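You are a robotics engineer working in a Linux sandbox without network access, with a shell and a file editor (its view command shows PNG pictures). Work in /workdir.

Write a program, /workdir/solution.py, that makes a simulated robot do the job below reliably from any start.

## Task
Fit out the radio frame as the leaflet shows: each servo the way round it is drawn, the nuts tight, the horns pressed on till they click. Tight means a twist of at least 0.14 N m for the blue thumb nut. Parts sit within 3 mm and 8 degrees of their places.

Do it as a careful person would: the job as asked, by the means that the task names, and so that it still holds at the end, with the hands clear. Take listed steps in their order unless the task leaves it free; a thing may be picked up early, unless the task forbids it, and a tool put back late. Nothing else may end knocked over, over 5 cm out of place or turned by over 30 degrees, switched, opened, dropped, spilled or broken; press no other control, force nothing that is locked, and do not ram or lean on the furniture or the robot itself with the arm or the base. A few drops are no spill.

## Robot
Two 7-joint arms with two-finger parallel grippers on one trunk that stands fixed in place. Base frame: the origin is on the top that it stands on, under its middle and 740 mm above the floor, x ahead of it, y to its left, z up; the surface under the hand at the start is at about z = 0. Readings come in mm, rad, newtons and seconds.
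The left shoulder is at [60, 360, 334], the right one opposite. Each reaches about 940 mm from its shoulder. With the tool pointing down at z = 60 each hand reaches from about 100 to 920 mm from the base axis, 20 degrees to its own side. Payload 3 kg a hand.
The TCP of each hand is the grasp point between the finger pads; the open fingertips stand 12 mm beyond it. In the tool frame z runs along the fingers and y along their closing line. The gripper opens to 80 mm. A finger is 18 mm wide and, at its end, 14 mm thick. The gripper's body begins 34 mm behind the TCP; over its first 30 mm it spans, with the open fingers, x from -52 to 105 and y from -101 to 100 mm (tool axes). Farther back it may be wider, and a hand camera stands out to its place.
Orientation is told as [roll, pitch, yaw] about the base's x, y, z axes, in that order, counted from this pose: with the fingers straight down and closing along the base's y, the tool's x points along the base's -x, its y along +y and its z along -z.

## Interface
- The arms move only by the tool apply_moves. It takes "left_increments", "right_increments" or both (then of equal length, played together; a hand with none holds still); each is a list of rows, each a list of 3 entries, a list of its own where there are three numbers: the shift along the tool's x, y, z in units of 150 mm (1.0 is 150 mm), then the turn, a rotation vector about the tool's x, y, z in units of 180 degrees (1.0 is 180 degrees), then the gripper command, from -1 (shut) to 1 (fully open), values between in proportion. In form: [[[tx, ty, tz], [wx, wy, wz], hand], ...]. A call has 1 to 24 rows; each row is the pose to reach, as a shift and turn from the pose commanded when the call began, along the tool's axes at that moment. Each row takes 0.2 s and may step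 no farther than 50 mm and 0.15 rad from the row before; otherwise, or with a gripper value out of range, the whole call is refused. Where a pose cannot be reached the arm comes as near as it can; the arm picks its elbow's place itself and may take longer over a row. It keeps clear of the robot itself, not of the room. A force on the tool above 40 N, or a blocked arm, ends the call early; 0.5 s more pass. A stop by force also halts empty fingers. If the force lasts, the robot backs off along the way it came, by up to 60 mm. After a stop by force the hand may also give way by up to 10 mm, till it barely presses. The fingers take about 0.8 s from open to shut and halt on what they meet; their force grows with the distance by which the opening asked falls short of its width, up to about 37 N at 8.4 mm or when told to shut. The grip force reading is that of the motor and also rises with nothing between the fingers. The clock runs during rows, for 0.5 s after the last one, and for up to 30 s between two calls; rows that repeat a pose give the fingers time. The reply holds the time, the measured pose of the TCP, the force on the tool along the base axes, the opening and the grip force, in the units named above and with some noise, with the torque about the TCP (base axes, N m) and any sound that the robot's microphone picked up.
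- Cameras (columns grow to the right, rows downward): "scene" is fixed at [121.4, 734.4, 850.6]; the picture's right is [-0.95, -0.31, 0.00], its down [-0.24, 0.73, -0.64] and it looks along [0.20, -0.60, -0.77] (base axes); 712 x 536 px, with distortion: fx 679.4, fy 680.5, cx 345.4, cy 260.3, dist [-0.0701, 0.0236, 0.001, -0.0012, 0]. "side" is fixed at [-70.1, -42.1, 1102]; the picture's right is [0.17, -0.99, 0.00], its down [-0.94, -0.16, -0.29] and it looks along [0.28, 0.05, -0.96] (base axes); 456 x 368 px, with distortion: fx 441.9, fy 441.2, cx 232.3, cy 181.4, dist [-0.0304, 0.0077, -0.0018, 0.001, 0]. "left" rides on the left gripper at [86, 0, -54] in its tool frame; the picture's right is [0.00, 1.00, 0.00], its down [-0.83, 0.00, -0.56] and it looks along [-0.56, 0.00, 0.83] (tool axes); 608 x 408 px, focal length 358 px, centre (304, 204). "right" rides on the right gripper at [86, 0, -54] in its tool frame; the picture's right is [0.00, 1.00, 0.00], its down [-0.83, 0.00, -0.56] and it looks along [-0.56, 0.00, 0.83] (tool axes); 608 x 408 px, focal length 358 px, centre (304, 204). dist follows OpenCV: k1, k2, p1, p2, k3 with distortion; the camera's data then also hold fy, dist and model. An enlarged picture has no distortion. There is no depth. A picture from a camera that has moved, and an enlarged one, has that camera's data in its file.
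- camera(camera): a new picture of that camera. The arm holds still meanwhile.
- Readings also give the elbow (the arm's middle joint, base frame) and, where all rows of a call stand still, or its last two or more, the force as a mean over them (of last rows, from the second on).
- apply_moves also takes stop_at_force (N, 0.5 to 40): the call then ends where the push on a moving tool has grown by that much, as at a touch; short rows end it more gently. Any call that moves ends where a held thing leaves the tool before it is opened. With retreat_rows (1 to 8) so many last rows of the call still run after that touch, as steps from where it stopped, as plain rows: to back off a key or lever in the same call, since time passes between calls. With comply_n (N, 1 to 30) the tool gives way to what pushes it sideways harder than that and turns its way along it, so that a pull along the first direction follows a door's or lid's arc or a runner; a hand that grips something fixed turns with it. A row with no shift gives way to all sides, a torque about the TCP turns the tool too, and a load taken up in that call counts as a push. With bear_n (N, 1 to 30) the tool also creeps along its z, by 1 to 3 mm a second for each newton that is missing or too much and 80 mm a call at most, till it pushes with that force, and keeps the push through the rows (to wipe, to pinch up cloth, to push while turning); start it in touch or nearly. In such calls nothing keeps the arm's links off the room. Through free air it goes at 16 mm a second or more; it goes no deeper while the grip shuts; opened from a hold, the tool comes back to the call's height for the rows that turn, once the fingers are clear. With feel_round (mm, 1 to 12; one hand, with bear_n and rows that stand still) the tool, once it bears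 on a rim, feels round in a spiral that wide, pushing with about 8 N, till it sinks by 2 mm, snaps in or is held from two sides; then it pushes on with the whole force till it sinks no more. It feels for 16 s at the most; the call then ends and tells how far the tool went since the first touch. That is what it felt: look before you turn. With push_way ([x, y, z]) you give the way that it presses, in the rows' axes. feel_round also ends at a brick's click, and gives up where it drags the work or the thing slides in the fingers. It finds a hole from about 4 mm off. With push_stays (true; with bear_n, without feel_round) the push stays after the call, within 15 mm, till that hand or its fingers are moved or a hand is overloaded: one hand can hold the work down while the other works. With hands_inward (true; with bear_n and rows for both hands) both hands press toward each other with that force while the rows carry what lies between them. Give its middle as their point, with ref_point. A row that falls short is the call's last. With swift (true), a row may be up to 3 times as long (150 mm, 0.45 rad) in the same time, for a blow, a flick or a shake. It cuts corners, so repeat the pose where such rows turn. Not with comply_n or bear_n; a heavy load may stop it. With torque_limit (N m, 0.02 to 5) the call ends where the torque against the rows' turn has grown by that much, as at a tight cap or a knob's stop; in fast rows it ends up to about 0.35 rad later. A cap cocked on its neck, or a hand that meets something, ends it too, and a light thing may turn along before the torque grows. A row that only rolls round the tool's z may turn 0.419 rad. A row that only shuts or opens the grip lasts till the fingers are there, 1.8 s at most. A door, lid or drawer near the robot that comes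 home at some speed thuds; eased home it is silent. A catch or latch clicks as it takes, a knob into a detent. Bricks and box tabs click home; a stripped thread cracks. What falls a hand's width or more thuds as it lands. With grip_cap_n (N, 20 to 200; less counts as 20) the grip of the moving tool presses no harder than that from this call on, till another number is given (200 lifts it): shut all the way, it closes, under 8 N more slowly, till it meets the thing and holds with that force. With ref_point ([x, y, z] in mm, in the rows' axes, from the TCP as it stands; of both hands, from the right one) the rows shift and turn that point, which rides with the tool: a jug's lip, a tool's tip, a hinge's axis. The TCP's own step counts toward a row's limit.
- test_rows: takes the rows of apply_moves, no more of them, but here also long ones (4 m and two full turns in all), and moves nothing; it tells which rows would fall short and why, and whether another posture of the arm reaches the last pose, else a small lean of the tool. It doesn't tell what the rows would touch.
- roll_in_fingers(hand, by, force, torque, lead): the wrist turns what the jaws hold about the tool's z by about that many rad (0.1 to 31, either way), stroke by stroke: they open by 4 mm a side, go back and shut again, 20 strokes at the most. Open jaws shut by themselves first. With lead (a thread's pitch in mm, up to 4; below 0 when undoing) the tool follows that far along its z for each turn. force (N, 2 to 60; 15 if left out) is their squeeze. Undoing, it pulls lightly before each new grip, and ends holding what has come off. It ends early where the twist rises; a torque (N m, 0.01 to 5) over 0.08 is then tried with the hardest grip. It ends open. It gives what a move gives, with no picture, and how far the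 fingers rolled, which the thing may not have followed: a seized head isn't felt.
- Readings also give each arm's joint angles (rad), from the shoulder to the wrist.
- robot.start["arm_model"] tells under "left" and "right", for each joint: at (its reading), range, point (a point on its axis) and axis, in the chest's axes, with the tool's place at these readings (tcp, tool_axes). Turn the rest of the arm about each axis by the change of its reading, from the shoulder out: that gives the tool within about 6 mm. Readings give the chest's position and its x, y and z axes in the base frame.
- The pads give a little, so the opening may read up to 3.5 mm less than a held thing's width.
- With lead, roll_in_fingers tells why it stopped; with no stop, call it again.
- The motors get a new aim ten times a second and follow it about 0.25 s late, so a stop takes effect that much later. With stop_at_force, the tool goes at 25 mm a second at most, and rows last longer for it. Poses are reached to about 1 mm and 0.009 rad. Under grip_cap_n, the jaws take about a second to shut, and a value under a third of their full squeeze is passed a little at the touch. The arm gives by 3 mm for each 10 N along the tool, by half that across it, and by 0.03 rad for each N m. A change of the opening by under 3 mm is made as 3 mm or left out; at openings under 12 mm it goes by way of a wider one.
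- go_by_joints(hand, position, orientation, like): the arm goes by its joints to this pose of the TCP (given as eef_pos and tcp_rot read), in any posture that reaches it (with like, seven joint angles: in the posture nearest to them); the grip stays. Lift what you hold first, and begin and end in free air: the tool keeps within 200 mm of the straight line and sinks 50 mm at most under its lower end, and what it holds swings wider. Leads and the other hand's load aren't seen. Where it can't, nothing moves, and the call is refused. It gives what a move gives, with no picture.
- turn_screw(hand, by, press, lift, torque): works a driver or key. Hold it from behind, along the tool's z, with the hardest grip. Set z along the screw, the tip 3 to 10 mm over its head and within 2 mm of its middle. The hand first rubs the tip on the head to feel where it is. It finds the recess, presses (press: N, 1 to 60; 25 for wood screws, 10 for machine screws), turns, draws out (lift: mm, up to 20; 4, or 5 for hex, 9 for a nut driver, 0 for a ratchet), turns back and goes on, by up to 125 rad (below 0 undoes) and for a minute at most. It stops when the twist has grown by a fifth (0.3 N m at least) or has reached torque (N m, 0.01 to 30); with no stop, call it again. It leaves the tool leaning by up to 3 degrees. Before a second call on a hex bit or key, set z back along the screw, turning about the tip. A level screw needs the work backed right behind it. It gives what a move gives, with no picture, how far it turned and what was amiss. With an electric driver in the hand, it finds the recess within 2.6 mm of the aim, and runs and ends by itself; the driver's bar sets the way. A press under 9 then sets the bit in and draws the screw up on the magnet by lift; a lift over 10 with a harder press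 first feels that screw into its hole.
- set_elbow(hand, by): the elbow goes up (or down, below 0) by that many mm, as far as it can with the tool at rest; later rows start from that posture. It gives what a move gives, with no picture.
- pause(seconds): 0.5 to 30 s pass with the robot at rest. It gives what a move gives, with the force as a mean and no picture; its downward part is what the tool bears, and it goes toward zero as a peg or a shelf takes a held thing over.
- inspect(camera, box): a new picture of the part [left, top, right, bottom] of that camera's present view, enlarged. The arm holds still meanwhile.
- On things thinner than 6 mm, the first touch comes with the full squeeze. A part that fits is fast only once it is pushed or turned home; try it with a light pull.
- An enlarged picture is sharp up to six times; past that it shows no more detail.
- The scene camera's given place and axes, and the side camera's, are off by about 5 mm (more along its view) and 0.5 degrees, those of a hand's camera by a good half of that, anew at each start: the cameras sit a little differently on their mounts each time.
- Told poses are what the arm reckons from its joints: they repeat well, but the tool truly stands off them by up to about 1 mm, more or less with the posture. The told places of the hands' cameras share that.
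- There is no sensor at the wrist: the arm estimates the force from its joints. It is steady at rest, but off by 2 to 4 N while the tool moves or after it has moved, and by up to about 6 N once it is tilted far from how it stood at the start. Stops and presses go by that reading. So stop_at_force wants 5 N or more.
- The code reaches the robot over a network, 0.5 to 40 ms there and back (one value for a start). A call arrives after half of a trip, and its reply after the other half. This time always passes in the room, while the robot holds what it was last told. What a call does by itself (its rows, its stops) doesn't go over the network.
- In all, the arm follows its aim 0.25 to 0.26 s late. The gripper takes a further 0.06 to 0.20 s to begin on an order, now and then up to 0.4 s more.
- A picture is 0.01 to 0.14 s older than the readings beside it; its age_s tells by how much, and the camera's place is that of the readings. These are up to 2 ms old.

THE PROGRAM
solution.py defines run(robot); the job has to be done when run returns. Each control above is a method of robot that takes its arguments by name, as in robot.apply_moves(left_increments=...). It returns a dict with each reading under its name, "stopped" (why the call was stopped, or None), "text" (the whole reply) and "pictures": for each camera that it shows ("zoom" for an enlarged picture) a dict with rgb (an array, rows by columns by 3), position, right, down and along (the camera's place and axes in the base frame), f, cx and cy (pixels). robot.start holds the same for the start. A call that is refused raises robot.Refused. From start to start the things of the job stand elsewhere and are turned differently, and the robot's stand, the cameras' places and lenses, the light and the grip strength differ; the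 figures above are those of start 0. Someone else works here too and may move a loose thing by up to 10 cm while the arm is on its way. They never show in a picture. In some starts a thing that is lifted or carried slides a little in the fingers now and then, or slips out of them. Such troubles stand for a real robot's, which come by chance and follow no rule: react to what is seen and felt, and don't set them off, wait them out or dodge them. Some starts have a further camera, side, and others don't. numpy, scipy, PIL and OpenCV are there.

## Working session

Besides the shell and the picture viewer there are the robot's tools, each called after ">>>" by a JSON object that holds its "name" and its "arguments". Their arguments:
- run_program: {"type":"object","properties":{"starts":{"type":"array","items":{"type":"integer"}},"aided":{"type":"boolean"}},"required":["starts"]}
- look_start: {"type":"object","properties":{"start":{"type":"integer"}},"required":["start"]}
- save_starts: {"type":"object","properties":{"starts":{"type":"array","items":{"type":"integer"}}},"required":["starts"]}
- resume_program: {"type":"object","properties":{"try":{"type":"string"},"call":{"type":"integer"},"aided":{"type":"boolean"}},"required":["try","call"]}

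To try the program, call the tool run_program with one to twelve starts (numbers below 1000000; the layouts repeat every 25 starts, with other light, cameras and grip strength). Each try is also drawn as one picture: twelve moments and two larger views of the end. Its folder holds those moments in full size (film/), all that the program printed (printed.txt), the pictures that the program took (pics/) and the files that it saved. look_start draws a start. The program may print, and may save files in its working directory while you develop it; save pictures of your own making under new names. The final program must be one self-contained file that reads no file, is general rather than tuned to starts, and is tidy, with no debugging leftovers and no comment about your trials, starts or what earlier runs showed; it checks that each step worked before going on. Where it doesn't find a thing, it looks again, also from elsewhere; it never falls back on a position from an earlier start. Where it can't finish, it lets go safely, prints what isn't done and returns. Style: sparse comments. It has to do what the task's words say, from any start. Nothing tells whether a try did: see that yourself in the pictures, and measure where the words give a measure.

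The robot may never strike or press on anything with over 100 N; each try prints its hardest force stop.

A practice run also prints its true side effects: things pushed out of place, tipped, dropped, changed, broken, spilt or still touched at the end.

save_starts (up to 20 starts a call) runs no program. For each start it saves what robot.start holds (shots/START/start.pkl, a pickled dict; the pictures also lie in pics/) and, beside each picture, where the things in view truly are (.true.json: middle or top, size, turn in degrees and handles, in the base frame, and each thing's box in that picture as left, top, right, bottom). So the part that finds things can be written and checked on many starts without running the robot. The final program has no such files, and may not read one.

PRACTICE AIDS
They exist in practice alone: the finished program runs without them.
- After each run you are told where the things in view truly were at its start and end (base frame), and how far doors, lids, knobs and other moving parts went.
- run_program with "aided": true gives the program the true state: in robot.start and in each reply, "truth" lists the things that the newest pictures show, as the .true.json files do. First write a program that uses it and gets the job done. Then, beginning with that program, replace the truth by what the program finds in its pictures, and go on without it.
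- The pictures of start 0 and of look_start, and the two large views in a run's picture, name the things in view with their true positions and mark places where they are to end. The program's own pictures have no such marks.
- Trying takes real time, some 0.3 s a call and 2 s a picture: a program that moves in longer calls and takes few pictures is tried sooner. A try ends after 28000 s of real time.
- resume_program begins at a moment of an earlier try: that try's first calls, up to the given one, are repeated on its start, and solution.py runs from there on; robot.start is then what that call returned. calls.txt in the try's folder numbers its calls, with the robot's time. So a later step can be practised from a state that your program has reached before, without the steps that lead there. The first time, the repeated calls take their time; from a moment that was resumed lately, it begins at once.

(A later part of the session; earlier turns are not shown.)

```bash
cd /workdir && cat src/c_vision.py
```

```text
# ---------------------------------------------------------------- pictures and shape fitting

# For each colour: its hue and the spread of it in degrees, its least and its greatest saturation.
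HUES = {'grey': (0, 400, -1, .22), 'green': (118, 42, .14, 9), 'blue': (180, 22, .5, 9), 'red': (-22, 24, .55, 9),
        'yellow': (22, 13, .55, 9), 'wood': (8, 22, .15, .7), 'purple': (-105, 35, .22, 9)}
PAINTS = list(HUES) + ['ink']


def ramp(value, low, high):
    return np.clip((value - low) / (high - low), 0, 1)


def hue_and_saturation(rgb):
    r, g, b = np.moveaxis(np.log(rgb + 8), -1, 0)
    u, v = (r - b) / 2 ** .5, (2 * g - r - b) / 6 ** .5
    return np.arctan2(v, u), np.hypot(u, v)


def tints(rgb):
    """How much each pixel is of each colour, from 0 to 1."""
    hue, saturation = hue_and_saturation(rgb)
    return {name: ramp(np.abs(wrap(hue - middle * DEG)), 1.25 * spread * DEG, .75 * spread * DEG)
            * ramp(saturation, low - .2 * abs(low), low + .2 * abs(low)) * ramp(saturation, 1.25 * high, .75 * high)
            for name, (middle, spread, low, high) in HUES.items()}


def white_of(views):
    """The colour that grey things have in these views."""
    pixels, white = np.vstack([view.blurred(2)[::4, ::4].reshape(-1, 3) for view in views]), np.array([1.07, 1.04, .89])
    for limit in (.22, .18, .14, .1):
        saturation = hue_and_saturation(pixels / white)[1]
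        white = np.median(pixels[saturation <= max(limit, np.percentile(saturation, 10))], 0)
        white /= white.mean()
    return white


def camera_pose(picture):
    axes = np.array([picture[key] for key in ('right', 'down', 'along')], float).T
    return pose(Rotation.from_matrix(axes).as_matrix(), picture['position'])


def sample(image, uv):
    flat = uv.reshape(-1, 2).astype(np.float32)
    grid = np.pad(flat, ((0, -len(flat) % 512 + 512), (0, 0))).reshape(-1, 512, 2)
    values = cv2.remap(image, grid, None, cv2.INTER_LINEAR, borderMode=cv2.BORDER_REPLICATE)
    return values.reshape((-1,) + image.shape[2:])[:len(flat)].reshape(uv.shape[:-1] + image.shape[2:])


class View:
    """A hand camera's picture, with its pose and the solids that may stand in its way."""

    def __init__(self, picture, tool, camera, screens=(), white=(1., 1., 1.)):
        self.tool, self.T = tool, tool @ camera
        self.rgb = np.asarray(picture['rgb'], np.float32) / np.float32(white)
        self.f = picture['f']
        self.centre = np.array([picture['cx'], picture['cy']]) - .5
        self.size = np.array(self.rgb.shape[1::-1])
        self.screens = list(screens)
        self.cache = {}

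    @property
    def eye(self):
        return self.T[:3, 3]

    def depth(self, points):
        return np.maximum((points - self.eye) @ self.T[:3, 2], 1.)

    def project(self, points):
        return (points - self.eye) @ self.T[:3, :2] * (self.f / self.depth(points))[..., None] + self.centre

    def inside(self, uv, margin=2):
        return np.all((uv >= margin) & (uv <= self.size - 1 - margin), -1)

    def sees(self, points, screens=()):
        seen = self.inside(self.project(points))
        for solid in itertools.chain(self.screens, screens):
            seen &= ~solid.hides(points, self.eye, -.3)
        return seen

    def rays(self, uv):
        return unit((np.asarray(uv, float) - self.centre) / self.f @ self.T[:3, :2].T + self.T[:3, 2])

    def on_level(self, uv, z):
        ray = self.rays(uv)
        return self.eye + ray * ((z - self.eye[2]) / np.minimum(ray[..., 2], -1e-3))[..., None]

    def blurred(self, sigma):
        sigma = max(.75, round(sigma * 2) / 2)
        if sigma not in self.cache:
            self.cache[sigma] = cv2.GaussianBlur(self.rgb, (0, 0), sigma)
        return self.cache[sigma]

    def reduced(self, scale):
        """A smaller copy of the picture, the places of its pixels, and which of them are not screened."""
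        small = cv2.resize(self.rgb, None, fx=scale, fy=scale, interpolation=cv2.INTER_AREA)
        uv = (np.indices(small.shape[:2])[::-1].transpose(1, 2, 0) + .5) / scale - .5
        return small, uv, ~self.covered(uv, self.screens, 2.)

    def covered(self, uv, solids, grow):
        far, mask = self.eye + 3000 * self.rays(uv).reshape(-1, 3), np.zeros(uv.shape[:-1], bool)
        for solid in solids:
            mask |= solid.hides(far, self.eye, grow).reshape(mask.shape)
        return mask

    def cues(self, scale):
        """Reduced maps of the edges in eight directions, followed by those of the paints."""
        small, _, shown = self.reduced(scale)
        gx, gy = (cv2.Sobel(np.sqrt(small + 10), -1, *order) / 8 for order in ((1, 0), (0, 1)))
        whole, maps = np.hypot(norm(gx), norm(gy)) + 1e-6, []
        for angle in np.arange(8) * np.pi / 8:
            across = norm(gx * np.cos(angle) + gy * np.sin(angle))
            edges = across ** 2 / (across ** 2 + .06) * (across / whole) ** 6
            maps.append(np.where(shown, cv2.GaussianBlur(edges, (0, 0), .9), .15))
        maps += [np.where(shown, cv2.dilate(tint, np.ones((3, 3))), .4) for tint in tints(small).values()]
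        return np.array(maps + [np.ones_like(whole)], np.float32)

    def blobs(self, distance, masks):
        """Pixels round which a colour stands out, strongest first, for each colour."""
        grain = 3.
        small, uv, shown = self.reduced(min(1., distance / self.f / grain))
        shown &= ~self.covered(uv, masks, 3.)
        ground = cv2.medianBlur(np.clip(small, 0, 255).astype(np.uint8), 33).astype(np.float32)
        maps, light = tints(small), np.log((small.mean(2) + 8) / (ground.mean(2) + 8))
        contrast = np.maximum(ramp(light, -.08, -.3), (1 - tints(ground)['grey']) * ramp(light, .55, .35))
        maps['black'] = np.maximum(maps['grey'] * contrast, maps['purple'])
        maps['white'] = maps['grey'] * ramp(light, .08, .3)
        found = {}
        for name, tint in maps.items():
            tint = (tint * shown).astype(np.float32)
            heap = cv2.GaussianBlur(tint, (0, 0), 8 / grain) - .5 * cv2.GaussianBlur(tint, (0, 0), 25 / grain)
            peaks = (heap > .2) & (heap == cv2.dilate(heap, np.ones((13, 13))))
            found[name] = uv[peaks][np.argsort(-heap[peaks])]
        return found


class Shape:
    """What a thing looks like: samples of its edges and its paint, and the solids that it fills."""

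    def __init__(self, spacing=1.5):
        self.spacing = spacing
        self.edges, self.paint = np.zeros((0, 14)), np.zeros((0, 7))
        self.rods, self.solids, self.slack = [], [], []

    def edge(self, points, tangent, face_a, face_b, rounding=0., crease=1.):
        columns = [np.broadcast_to(np.asarray(v, float), points.shape) for v in (points, tangent, face_a, face_b)]
        columns[1:] = map(unit, columns[1:])
        self.edges = np.vstack([self.edges, np.hstack(columns + [np.tile((rounding, crease), (len(points), 1))])])

    def line(self, a, b, face_a, face_b, rounding=0., crease=1.):
        a, b = np.array(a, float), np.array(b, float)
        n = max(2, int(norm(b - a) / self.spacing))
        self.edge(a + np.outer((np.arange(n) + .75) / (n + .5), b - a), b - a, face_a, face_b, rounding, crease)

    def outline(self, corners, face):
        for a, b in zip(corners, np.roll(corners, 1, 0)):
            self.line(a, b, face, face)

    def coat(self, colour, points, faces):
        points = np.array(points, float).reshape(-1, 3)
        rows = np.c_[points, np.broadcast_to(faces, points.shape), np.full(len(points), PAINTS.index(colour))]
        self.paint = np.vstack([self.paint, rows])

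    def strip(self, area):
        self.paint = self.paint[area.distance(self.paint[:, :3]) > .8]

    def patch(self, colour, x, y, z, face):
        """Paints over a flat rectangle, given by two spans and a level."""
        area = block(*(np.broadcast_to(span, 2) for span in (x, y, z)))
        self.strip(area)
        inner = np.maximum(area.half - self.spacing, 0)
        ticks = [np.linspace(-h, h, int(np.ceil(h / (1.6 * self.spacing))) + 1) for h in inner]
        self.coat(colour, area.T[:3, 3] + list(itertools.product(*ticks)), face)

    def panel(self, colour, x, y, z, face):
        self.patch(colour, x, y, z, face)
        corners = np.array(list(itertools.product(*map(np.atleast_1d, (x, y, z)))), float)
        self.outline(corners[[0, 1, 3, 2]], face)

    def fill(self, solid, slack=.3):
        self.solids.append(solid)
        self.slack.append(slack)

    def box(self, colour, x, y, z, rounding=0., crease=.3):
        solid = block(x, y, z)
        self.fill(solid, .3 + .32 * rounding)
        core, axes = solid.half - rounding, np.eye(3)
        for i, sa, sb in itertools.product(range(3), (-1, 1), (-1, 1)):
            a, b = sa * axes[i - 1], sb * axes[i - 2]
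            middle = solid.T[:3, 3] + (a + b) * core
            self.line(middle - axes[i] * core, middle + axes[i] * core, a, b, rounding, crease)
        for i, end in itertools.product(range(3), (0, 1)):
            spans = [span[end] if k == i else span for k, span in enumerate((x, y, z))]
            self.patch(colour, *spans, (2 * end - 1) * axes[i])

    def spokes(self, radius):
        angles = np.linspace(0, 2 * np.pi, max(20, int(2 * np.pi * radius / self.spacing)), endpoint=False)
        return rot(2, angles)[:, :, 0]

    def ring(self, centre, radius, face_a=(0, 1), face_b=None, crease=1.):
        """A circular edge between two faces, each given by its radial and axial normal."""
        out = self.spokes(radius)
        faces = [out * face[0] + UP * face[1] for face in (face_a, face_b or face_a)]
        self.edge(np.array(centre) + radius * out, np.cross(UP, out), *faces, 0., crease)

    def drum(self, colour, x, y, radius, z, chamfer=0., crease=.3):
        self.fill(post(x, y, radius, z), .3 + .5 * chamfer)
        out = self.spokes(radius)[::4]
        self.coat(colour, (x, y, np.mean(z)) + radius * out, out)
        self.rods.append((x, y, radius, z[0] + chamfer, z[1] - chamfer))
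        for level, way in zip(z, (-1, 1)):
            self.coat(colour, (x, y, level) + .6 * radius * out, way * UP)
            if chamfer:
                self.ring((x, y, level), radius - chamfer, (0, way), (1, way), crease)
                self.ring((x, y, level - way * chamfer), radius, (1, 0), (1, way), crease)
            else:
                self.ring((x, y, level), radius, (0, way), (1, 0), crease)

    def placed(self, T):
        return [solid.moved(T) for solid in self.solids]

    def open_to(self, points, eye):
        free = np.ones(len(points), bool)
        for solid, slack in zip(self.solids, self.slack):
            free &= ~solid.hides(points, eye, -slack)
        return free

    def contours(self, eye):
        """Points, tangents and weights of the edges that show from the eye, in the shape's axes."""
        points, tangents, face_a, face_b = self.edges[:, :12].reshape(-1, 4, 3).transpose(1, 0, 2)
        sight = unit(eye - points)
        front_a, front_b = np.sum(face_a * sight, 1), np.sum(face_b * sight, 1)
        rim = (front_a > 0) != (front_b > 0)
        across = unit(np.cross(sight, tangents))
        across *= np.sign(np.sum(across * (face_a + face_b), 1))[:, None]
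        points = points + self.edges[:, 12:13] * np.where(rim[:, None], across, unit(face_a + face_b))
        weights = np.where(rim, 1., self.edges[:, 13] * (np.minimum(front_a, front_b) > .12))
        rows = [np.c_[points, tangents, weights][weights > 0]]
        for x, y, radius, low, high in self.rods:
            to_eye = eye[:2] - (x, y)
            if norm(to_eye) > 1.5 * radius:
                for side in (-1, 1):
                    angle = np.arctan2(to_eye[1], to_eye[0]) + side * np.arccos(radius / norm(to_eye))
                    levels = np.linspace(low, high, int((high - low) / self.spacing) + 4)[1:-1]
                    rows.append([(x + radius * np.cos(angle), y + radius * np.sin(angle), z, 0, 0, 1, 1)
                                 for z in levels])
        rows = np.vstack(rows)
        rows = rows[self.open_to(rows[:, :3], eye)]
        return rows[:, :3], rows[:, 3:6], rows[:, 6]

    def colours(self, eye):
        """Points, colour numbers and weights of the paint that shows from the eye."""
        rows = self.paint[np.sum(self.paint[:, 3:6] * unit(eye - self.paint[:, :3]), 1) > .3]
        rows = rows[self.open_to(rows[:, :3], eye)]
        numbers = rows[:, 6].astype(int)
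        return rows[:, :3], numbers, np.bincount(numbers)[numbers] ** -.6


def match_edges(shape, T, view, reach, screens=()):
    """Looks across each modelled edge, up to reach mm, for the edge in the picture.

    Returns the points, the unit directions of search, the offsets found (nan for none) and weights.
    """
    points, tangents, weights = shape.contours(carry(inv(T), view.eye))
    points, tangents = carry(T, points), tangents @ T[:3, :3].T
    seen = view.sees(points, screens)
    points, tangents, weights = points[seen], tangents[seen], weights[seen]
    if not len(points):
        return points, points, weights, weights
    across = np.cross(unit(view.eye - points), tangents)
    weights, across = weights * norm(across), unit(across)
    pixel = float(np.median(view.depth(points))) / view.f
    step = max(reach / 9, .6 * pixel)
    n = int(np.clip(np.ceil(reach / step), 3, 9)) + 2
    offsets = np.arange(-n, n + 1) * step
    probes = (points[:, None, None] + offsets[:, None, None] * across[:, None, None]
              + np.linspace(-.4, .4, 5)[:, None] * shape.spacing * tangents[:, None, None])
    profile = sample(view.blurred(.6 * step / pixel), view.project(probes)).mean(2)
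    slope = norm(profile[:, 2:] - profile[:, :-2])
    left, mid, right = slope[:, :-2], slope[:, 1:-1], slope[:, 2:]
    offsets, contrast = offsets[2:-2], mid / np.sqrt(profile[:, 2:-2].mean(2) + 10)
    merit = np.where((mid >= left) & (mid >= right) & (contrast > .5),
                     np.minimum(contrast, 4.) * np.exp(-(offsets / offsets[-1]) ** 2), 0)
    rows, best = np.arange(len(points)), merit.argmax(1)
    left, mid, right = left[rows, best], mid[rows, best], right[rows, best]
    found = offsets[best] + step * .5 * (left - right) / np.minimum(left + right - 2 * mid, -1e-6)
    return points, across, np.where(merit[rows, best] > 0, found, np.nan), weights


def robust_step(J, offsets, weights, reach, stiffness, gone):
    step = np.zeros(len(gone))
    for scale in reach * np.array([1, .7, .5, .35, .25, .25]):
        w = 6 * weights / (1 + ((offsets - J @ step) / scale) ** 2) ** 2
        step = np.linalg.solve(J.T * w @ J + stiffness, J.T @ (w * offsets) - stiffness @ gone)
    return step


FREE = (10, 10, 10, .3, .3, .3)
LEVEL = (10, 10, .02, 2e-4, 2e-4, .3)


def fit(shape, T, views, reaches=(2.5, 1.5, .8, .5), play=FREE, axes=np.eye(3), screens=()):
    """Moves the shape onto the edges in the views; play is its freedom along and about the axes."""
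    pivot = pose(axes, T[:3, 3])
    local, d, stiffness = inv(pivot) @ T, np.zeros(6), np.diag(1 / np.square(play))
    for reach in reaches:
        points, across, offsets, weights = (np.concatenate(c) for c in zip(
            *(match_edges(shape, T, view, reach, screens) for view in views)))
        ok = np.isfinite(offsets)
        if ok.sum() < 8:
            break
        lever, across = (points[ok] - T[:3, 3]) @ axes, across[ok] @ axes
        d += robust_step(np.c_[across, np.cross(lever, across)], offsets[ok], weights[ok], reach, stiffness, d)
        T = pivot @ twist(d) @ local
    return T


def edge_share(shape, T, view, screens=()):
    points, _, offsets, weights = match_edges(shape, T, view, .6, screens)
    if len(points) < 8:
        return 0.
    close = np.abs(np.nan_to_num(offsets, nan=9.)) < .22 + .5 * view.depth(points) / view.f
    return float(weights @ close / weights.sum())


def paint_share(shape, T, view, screens=()):
    points, numbers, weights = shape.colours(carry(inv(T), view.eye))
    points = carry(T, points)
    weights = weights * view.sees(points, screens)
    rgb = sample(view.blurred(1.5), view.project(points))
    ink = ramp(rgb.sum(1) / (np.percentile(rgb.sum(1), 75) + 1), .85, .6)
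    found = np.choose(numbers, [*tints(rgb).values(), ink])
    return float((weights @ found + 1e-3) / (weights.sum() + 1e-3))


def likeness(shape, T, views, screens=()):
    """How well the shape explains the views, from 0 to 1."""
    scores = [edge_share(shape, T, view, screens) * paint_share(shape, T, view, screens) for view in views]
    return float(np.mean(scores))


def sweep(shape, middle, poses, views, span, grain):
    """Slides the shape from each pose up to span mm over the views; returns (score, pose), best first."""
    centres = np.array([carry(T, middle) for T in poses])
    scores, lines = np.ones(len(poses)), []
    for view in views:
        scale = min(1., float(np.median(view.depth(centres))) / view.f / grain)
        n = int(np.ceil(span * view.f * scale / np.median(view.depth(centres))))
        maps = np.pad(view.cues(scale), ((0, 0), (2 * n, 2 * n), (2 * n, 2 * n)), constant_values=.15)
        windows = np.lib.stride_tricks.sliding_window_view(maps, (2 * n + 1, 2 * n + 1), (1, 2))

        def gather(layers, points, weights):
            cells = np.rint((view.project(points) + .5) * scale - .5).astype(int) + n
            u, v = np.clip(cells, 0, np.array(windows.shape[2:0:-1]) - 1).T
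            return np.tensordot(np.float32(weights / weights.sum()), windows[layers, v, u], 1) if len(u) else 1.

        moves = []
        for k, T in enumerate(poses):
            eye = carry(inv(T), view.eye)
            points, tangents, weights = (column[::2] for column in shape.contours(eye))
            way = view.project(carry(T, points + tangents)) - view.project(carry(T, points))
            layers = np.rint(np.arctan2(way[:, 1], way[:, 0]) * 8 / np.pi + 4).astype(int) % 8
            heat = gather(layers, carry(T, points), weights)
            points, numbers, weights = shape.colours(eye)
            heat = heat * gather(8 + numbers, carry(T, points), weights)
            scores[k] *= heat.max() ** (1 / len(views))
            moves.append(np.unravel_index(heat.argmax(), heat.shape)[::-1])
        lines.append((view.eye, view.rays(view.project(centres) + (np.array(moves) - n) / scale)))
    planes = [(np.eye(3) - rays[:, :, None] * rays[:, None], eye) for eye, rays in lines]
    A = sum(P for P, _ in planes) + 1e-3 * np.outer(UP, UP)
    moved = np.linalg.solve(A, (sum(P @ eye for P, eye in planes) + 1e-3 * centres * UP)[..., None])[..., 0]
    scores /= 1 + sum(norm(np.einsum('nij,nj->ni', P, moved - eye)) for P, eye in planes) ** 2 / 100
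    return [(scores[k], shift(*moved[k] - centres[k]) @ poses[k]) for k in np.argsort(-scores)]


def footprint(views, colour, level):
    """Level pose of the largest patch of a colour in the views, with y along its length."""
    grid = np.stack(np.meshgrid(np.arange(0, 700, 3.), np.arange(-720, 720, 3.), [level], indexing='ij'), -1)[:, :, 0]
    seen = [view.sees(grid.reshape(-1, 3)).reshape(grid.shape[:2]) for view in views]
    votes = [tints(sample(view.blurred(1), view.project(grid)))[colour] for view in views]
    mask = np.uint8(np.sum(np.multiply(votes, seen), 0) > .5 * np.sum(seen, 0))
    mask = cv2.morphologyEx(mask, cv2.MORPH_CLOSE, np.ones((4, 4)))
    count, labels, stats, _ = cv2.connectedComponentsWithStats(cv2.morphologyEx(mask, cv2.MORPH_OPEN, np.ones((5, 5))))
    for label in 1 + np.argsort(-stats[1:, cv2.CC_STAT_AREA])[:3]:
        (x, y), (a, b), angle = cv2.minAreaRect(np.float32(grid[labels == label][:, :2]))
        yield shift(x, y, level) @ turn_z((angle + 90 * (a > b)) * DEG)


def calibrate(shape, T, views, reaches):
    """Finds a camera's mount and the pose of a level shape together, from views taken all round it."""
    mount, start = inv(views[0].tool) @ views[0].T, T
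    play = np.r_[3, 3, 3, .006, .006, .006, 10, 10, .3, 1e-3, 1e-3, .1, [.2] * 3 * len(views)]
    d, stiffness = np.zeros(len(play)), np.diag(play ** -2.)
    for reach in reaches:
        J, offsets, weights = [], [], []
        for k, view in enumerate(views):
            own = slice(12 + 3 * k, 15 + 3 * k)
            points, across, found, weight = match_edges(shape, shift(*d[own]) @ T, view, reach)
            rows, axes, ok = np.zeros((len(points), len(d))), view.T[:3, :3], np.isfinite(found)
            rows[:, :6] = -np.c_[across @ axes, np.cross(points - view.eye, across) @ axes]
            rows[:, 6:12], rows[:, own] = np.c_[across, np.cross(points - T[:3, 3], across)], across
            J, offsets, weights = J + [rows[ok]], np.r_[offsets, found[ok]], np.r_[weights, weight[ok]]
        d += robust_step(np.vstack(J), offsets, weights, reach, stiffness, d)
        T = shift(*start[:3, 3]) @ twist(d[6:12]) @ pose(start[:3, :3])
        for view in views:
            view.T = view.tool @ mount @ twist(d[:6])
    return mount @ twist(d[:6]), T
```

```bash
cd /workdir && cat src/d_parts.py
```

```text
# ---------------------------------------------------------------- the parts of the kit

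SLOTS = (-34, 34, 0)
STUDS = tuple(itertools.product((-27, 27), (-82, 82)))
RECEIVER_AT, BATTERY_AT, WEIGHT_AT = -140, 142, 200
SHAFT_AT = 10
MAT_TOP, STAND_TOP, FRAME_TOP = 9., 21., 47.
SHEET = shift(z=2) @ turn_y(-62 * DEG)
PLAN_AT = np.array([64., -153., 0.])


def servo_shape():
    shape = Shape()
    shape.box('grey', (-20, 20), (-10, 10), (0, 36.4), 1.2)
    shape.box('grey', (-27, 27), (-9, 9), (26.2, 28.7), .4)
    shape.drum('grey', SHAFT_AT, 0, 7.2, (36.4, 39.5))
    shape.drum('yellow', SHAFT_AT, 0, 3, (39, 43), .5, .6)
    for side in (-1, 1):
        shape.patch('purple', (-19, 19), 10 * side, (9, 22.7), (0, side, 0))
        shape.patch('purple', 20 * side, (-9, 9), (9, 22.7), (side, 0, 0))
        shape.panel('grey', (-13, 13), 10.1 * side, (9.5, 21), (0, side, 0))
        for z in (9, 22.7):
            shape.line((-19, 10 * side, z), (19, 10 * side, z), (0, side, 0), (0, side, 0))
            shape.line((20 * side, -9, z), (20 * side, 9, z), (side, 0, 0), (side, 0, 0))
    return shape


def bar_shape():
    shape = Shape(2.)
    shape.box('red', (-91, 91), (-6, 6), (0, 8), .5)
    for x in (-82, 82):
        shape.ring((x, 0, 8), 2.9)
        shape.ring((x, 0, 0), 2.9, (0, -1))
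    return shape


def nut_shape():
    shape = Shape(1.)
    shape.drum('blue', 0, 0, 10.7, (4, 14), .6)
    shape.drum('blue', 0, 0, 6, (0, 4))
    shape.ring((0, 0, 14), 3.45)
    shape.ring((0, 0, 0), 3.45, (0, -1))
    return shape


def horn_shape():
    shape = Shape(1.)
    shape.drum('grey', 0, 0, 11, (3.5, 9), .5)
    shape.drum('grey', 0, 0, 5.5, (0, 3.5))
    shape.ring((0, 0, 9.1), 2.2)
    shape.ring((0, 0, 0), 3.2, (0, -1))
    return shape


def receiver_shape():
    shape = Shape()
    shape.box('yellow', (-23, 23), (-13, 13), (0, 18), 2.5, .1)
    shape.panel('grey', -23.1, (-9, 9), (8, 15), (-1, 0, 0))
    shape.strip(block((-18, 18), (-3.5, 3.5), (18, 18)))
    lettering = [(x, y, 18) for x in (-16.5, 12.5, 16.6) for y in (-2, 0, 2)] + [(-8.1, 0, 18), (5.7, 0, 18)]
    shape.coat('ink', lettering, UP)
    return shape


def battery_shape():
    shape = Shape(2.)
    shape.box('green', (-36, 36), (-17, 17), (0, 22), 3.5, .1)
    shape.panel('grey', (-30.6, 30.6), (-13.75, 13.75), 22.1, UP)
    return shape


def weight_shape():
    shape = Shape(1.)
    shape.drum('yellow', 0, 0, 12, (0, 24), 1., .6)
    return shape


def frame_shape():
    """The frame about its middle slot, with the top of its plate at z = 0 and its nose along y."""
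    shape = Shape(2.)

    def wall(corners, z, crease):
        corners = np.c_[corners, np.full(len(corners), z)]
        for a, b in zip(corners, np.roll(corners, -1, 0)):
            shape.line(a, b, UP, np.cross(b - a, UP), 0., crease)

    def oblong(y, a, b):
        return [(a, y - b), (a, y + b), (-a, y + b), (-a, y - b)]

    side = [(34, -172), (50, -100), (50, 100), (46, 165), (28, 210), (14, 226)]
    wall(side + [(-x, y) for x, y in side[::-1]], 0, 0.)
    for y in SLOTS:
        wall(oblong(y, 20.4, 10.4)[::-1], 0, .5)
    for y, a, b, height in ((RECEIVER_AT, 23.5, 13.5, 6), (BATTERY_AT, 36.5, 17.5, 8)):
        wall(oblong(y, a + 3.5, b + 3.5), height, 0.)
        wall(oblong(y, a, b)[::-1], height - 1.2, 0.)
    shape.ring((0, WEIGHT_AT, 7.6), 15.9, (1, 0), (0, 1), 0.)
    shape.ring((0, WEIGHT_AT, 6.9), 12.6, (-1, 0), (0, 1), 0.)
    for x, y in STUDS:
        shape.rods.append((x, y, 2.4, 11, 22))
    return shape


def leaflet_shape():
    """The leaflet in its own plane, with x up the sheet from the middle of its lower edge."""
    shape = Shape(6.)
    shape.outline([(0, -210, 0), (297, -210, 0), (297, 210, 0), (0, 210, 0)], UP)
    for y in (-102, 0, 102):
        shape.line((8, y, 0), (266, y, 0), UP, UP)
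    shape.line((137, -204, 0), (137, 204, 0), UP, UP)
    return shape


def sphere_points(count):
    z = 1 - (2 * np.arange(count) + 1) / count
    return np.sqrt(1 - z * z)[:, None] * rot(2, 2.39996 * np.arange(count))[:, :, 0] + z[:, None] * UP


# Spots of the finger pads that may take hold (tool x and z), and what each costs.
PAD_SPOTS = ((0, 7.5, 0), (0, 3, .15), (0, 9.7, .25), (6, 9.3, .7), (-6, 9.3, .7))
GRASP_ANGLES = np.add.outer((0, 90, 180, 270), (0, 15, 30, 35, 45, 55, 60, 75)).ravel() * DEG


class Kind:
    """A sort of part: its looks, its symmetries, the ways it can lie and the ways it can be held.

    Each hold is a point between the pads, the axis along which they close, and the width there.
    """

    def __init__(self, name, shape, clue, spins, flips, ups, holds, entry):
        self.name, self.shape, self.clue, self.entry, self.round = name, shape, clue, entry, spins > 2
        self.skin = shape.edges[:, [0, 1, 2, 12]]
        self.middle = UP * (self.skin[:, 2] + self.skin[:, 3]).max() / 2
        self.radius = (norm(self.skin[:, :3] - self.middle) + self.skin[:, 3]).max()
        self.turns = np.array([shift(*self.middle) @ turn_z(2 * np.pi * k / spins) @ turn_x(np.pi * flip)
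                               @ shift(*-self.middle) for k in range(spins) for flip in range(flips)])
        self.ups = np.array(ups, float)
        grasps = [(shift(*point) @ pose(swing(np.eye(3)[1], np.eye(3)[axis])) @ turn_y(angle) @ turn_z(side) @ DOWN
                   @ shift(-x, 0, -z), width, cost + .1 * rank)
                  for rank, (point, axis, width) in enumerate(holds) for angle in GRASP_ANGLES
                  for side in (0, np.pi) for x, z, cost in PAD_SPOTS]
        grasps = [(G, width, cost) for G, width, cost in grasps if self.fits_in_hand(G, width)]
        grasps, self.widths, self.costs = map(np.array, zip(*grasps))
        self.grasps = self.turns[:, None] @ grasps

    def fits_in_hand(self, G, width):
        spheres = np.vstack([PALM, finger_spheres(width + 3)])
        return clearance(carry(G, spheres[:, :3]), spheres[:, 3], self.shape.solids) > .7

    def centre(self, T):
        return carry(T, self.middle)

    def bottom(self, T):
        return (carry(T, self.skin[:, :3])[:, 2] - self.skin[:, 3]).min()

    def tidy(self, T):
        """The same pose, with a leaning round part spun so that its y axis is level."""
        if self.round and abs(T[2, 2]) < .999:
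            return T @ turn_z(np.arctan2(T[2, 1], T[2, 0]))
        return T

    def twin(self, T, like):
        """Of the poses that look the same as T, the one that is turned most like the given one."""
        twins = T @ self.turns
        best = twins[np.einsum('nij,ij->n', twins[:, :3, :3], like[:3, :3]).argmax()]
        return pose(swing(like[:3, 2], best[:3, 2]) @ like[:3, :3], best[:3, 3]) if self.round else best

    def mismatch(self, A, B):
        """How far the part's surface moves between two poses, at the most."""
        return norm(carry(self.twin(A, B), self.skin[:, :3]) - carry(B, self.skin[:, :3])).max()

    def distinct(self, ups):
        kept = []
        for up in ups:
            if all((self.turns[:, :3, :3] @ up @ known).max() < .975 for known in kept):
                kept.append(up)
        return kept

    def attitudes(self, centre, ups, count):
        """Poses about a centre, with each of the part's given directions upward, at so many headings."""
        return [shift(*centre) @ turn_z(yaw) @ pose(swing(up + 1e-7, UP)) @ shift(*-self.middle)
                for up in self.distinct(ups)
                for yaw in np.arange(1 if self.round and abs(up[2]) == 1 else count) * 2 * np.pi / count]

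    def settled(self, T, levels):
        """The pose laid flat on the nearest level, or None if it is not nearly so."""
        ups = (T @ self.turns)[:, :3, :3] @ self.ups.T
        up = max(ups.transpose(0, 2, 1).reshape(-1, 3), key=lambda way: way[2])
        flat = shift(*self.centre(T)) @ pose(swing(up, UP)) @ shift(*-self.centre(T)) @ T
        flat = shift(z=min((level - self.bottom(flat) for level in levels), key=abs)) @ flat
        return flat if self.mismatch(flat, T) < 1.8 + .03 * self.radius else None

    def recognise(self, views, centre, span, levels, screens=(), tumbled=False):
        """The likeliest pose near a point, with its likeness; tumbled tries every attitude."""
        ups, grain = (sphere_points(100), 2.) if tumbled else (self.ups, 1.4)
        poses = self.attitudes(centre, ups, int(np.clip(2.2 * self.radius / grain, 16, 24 if tumbled else 144)))
        starts, found = [], []
        ranked = sweep(self.shape, self.middle, poses, views, span, grain)
        for score, T in ranked[:150]:
            if len(starts) == (14 if tumbled else 6) or score < .65 * ranked[0][0]:
                break
            if all(self.mismatch(T, known) > min(.4 * self.radius, 10) for known in starts):
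                starts.append(T)
        for T in starts:
            T = fit(self.shape, T, views, (3.5, 2.5, 2, 1.5, 1, .6), screens=screens)
            odds = 1. if (T @ self.turns)[:, 2, 2].max() > .8 else .92
            flat = self.settled(T, levels)
            if flat is None:
                sunk = len(views) > 1 and self.bottom(T) < levels[0] - 3
                found.append((likeness(self.shape, T, views, screens) * odds * (.5 if sunk else .92), T))
            else:
                flat = fit(self.shape, flat, views, (1.5, .8, .5), LEVEL, screens=screens)
                found.append((likeness(self.shape, flat, views, screens) * odds, flat))
                found.append((likeness(self.shape, T, views, screens) * odds * .75, T))
        score, T = max(found, key=lambda entry: entry[0])
        return self.tidy(T), score


X, Y, Z = np.eye(3)
SERVO = Kind('servo', servo_shape(), 'black', 1, 1, (Z, Y, -Y),
             [((0, 0, 34.5), 0, 40), ((0, 0, 26), 1, 20), ((0, 0, 27.4), 0, 54), ((0, 0, 11), 0, 40)], 25.8)
BAR = Kind('clamp bar', bar_shape(), 'red', 2, 2, (Z, Y), [((58, 0, 6.2), 1, 12)], 21.6)
NUT = Kind('thumb nut', nut_shape(), 'blue', 12, 1, (Z, -Z, X), [((0, 0, 8.5), 1, 20.6)], 8.5)
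HORN = Kind('servo horn', horn_shape(), 'white', 12, 1, (Z, -Z, X), [((0, 0, 6.5), 1, 22), ((0, 0, 4), 1, 22)], 3.)
RECEIVER = Kind('receiver', receiver_shape(), 'yellow', 1, 1, (Z, -Z, Y, -Y),
                [((0, 0, 13), 1, 26), ((0, 0, 11), 0, 46), ((0, 0, 9), 2, 18)], 6.)
BATTERY = Kind('battery', battery_shape(), 'white', 2, 1, (Z, -Z, Y),
               [((0, 0, 15), 1, 34), ((0, 0, 12), 0, 72), ((0, 0, 11), 2, 22)], 8.)
WEIGHT = Kind('nose weight', weight_shape(), 'yellow', 12, 2, (Z, X), [((0, 0, 16), 1, 24)], 8.)
KIT = {SERVO: 3, BAR: 2, NUT: 4, HORN: 3, RECEIVER: 1, BATTERY: 1, WEIGHT: 1}
FRAME, LEAFLET = frame_shape(), leaflet_shape()
```

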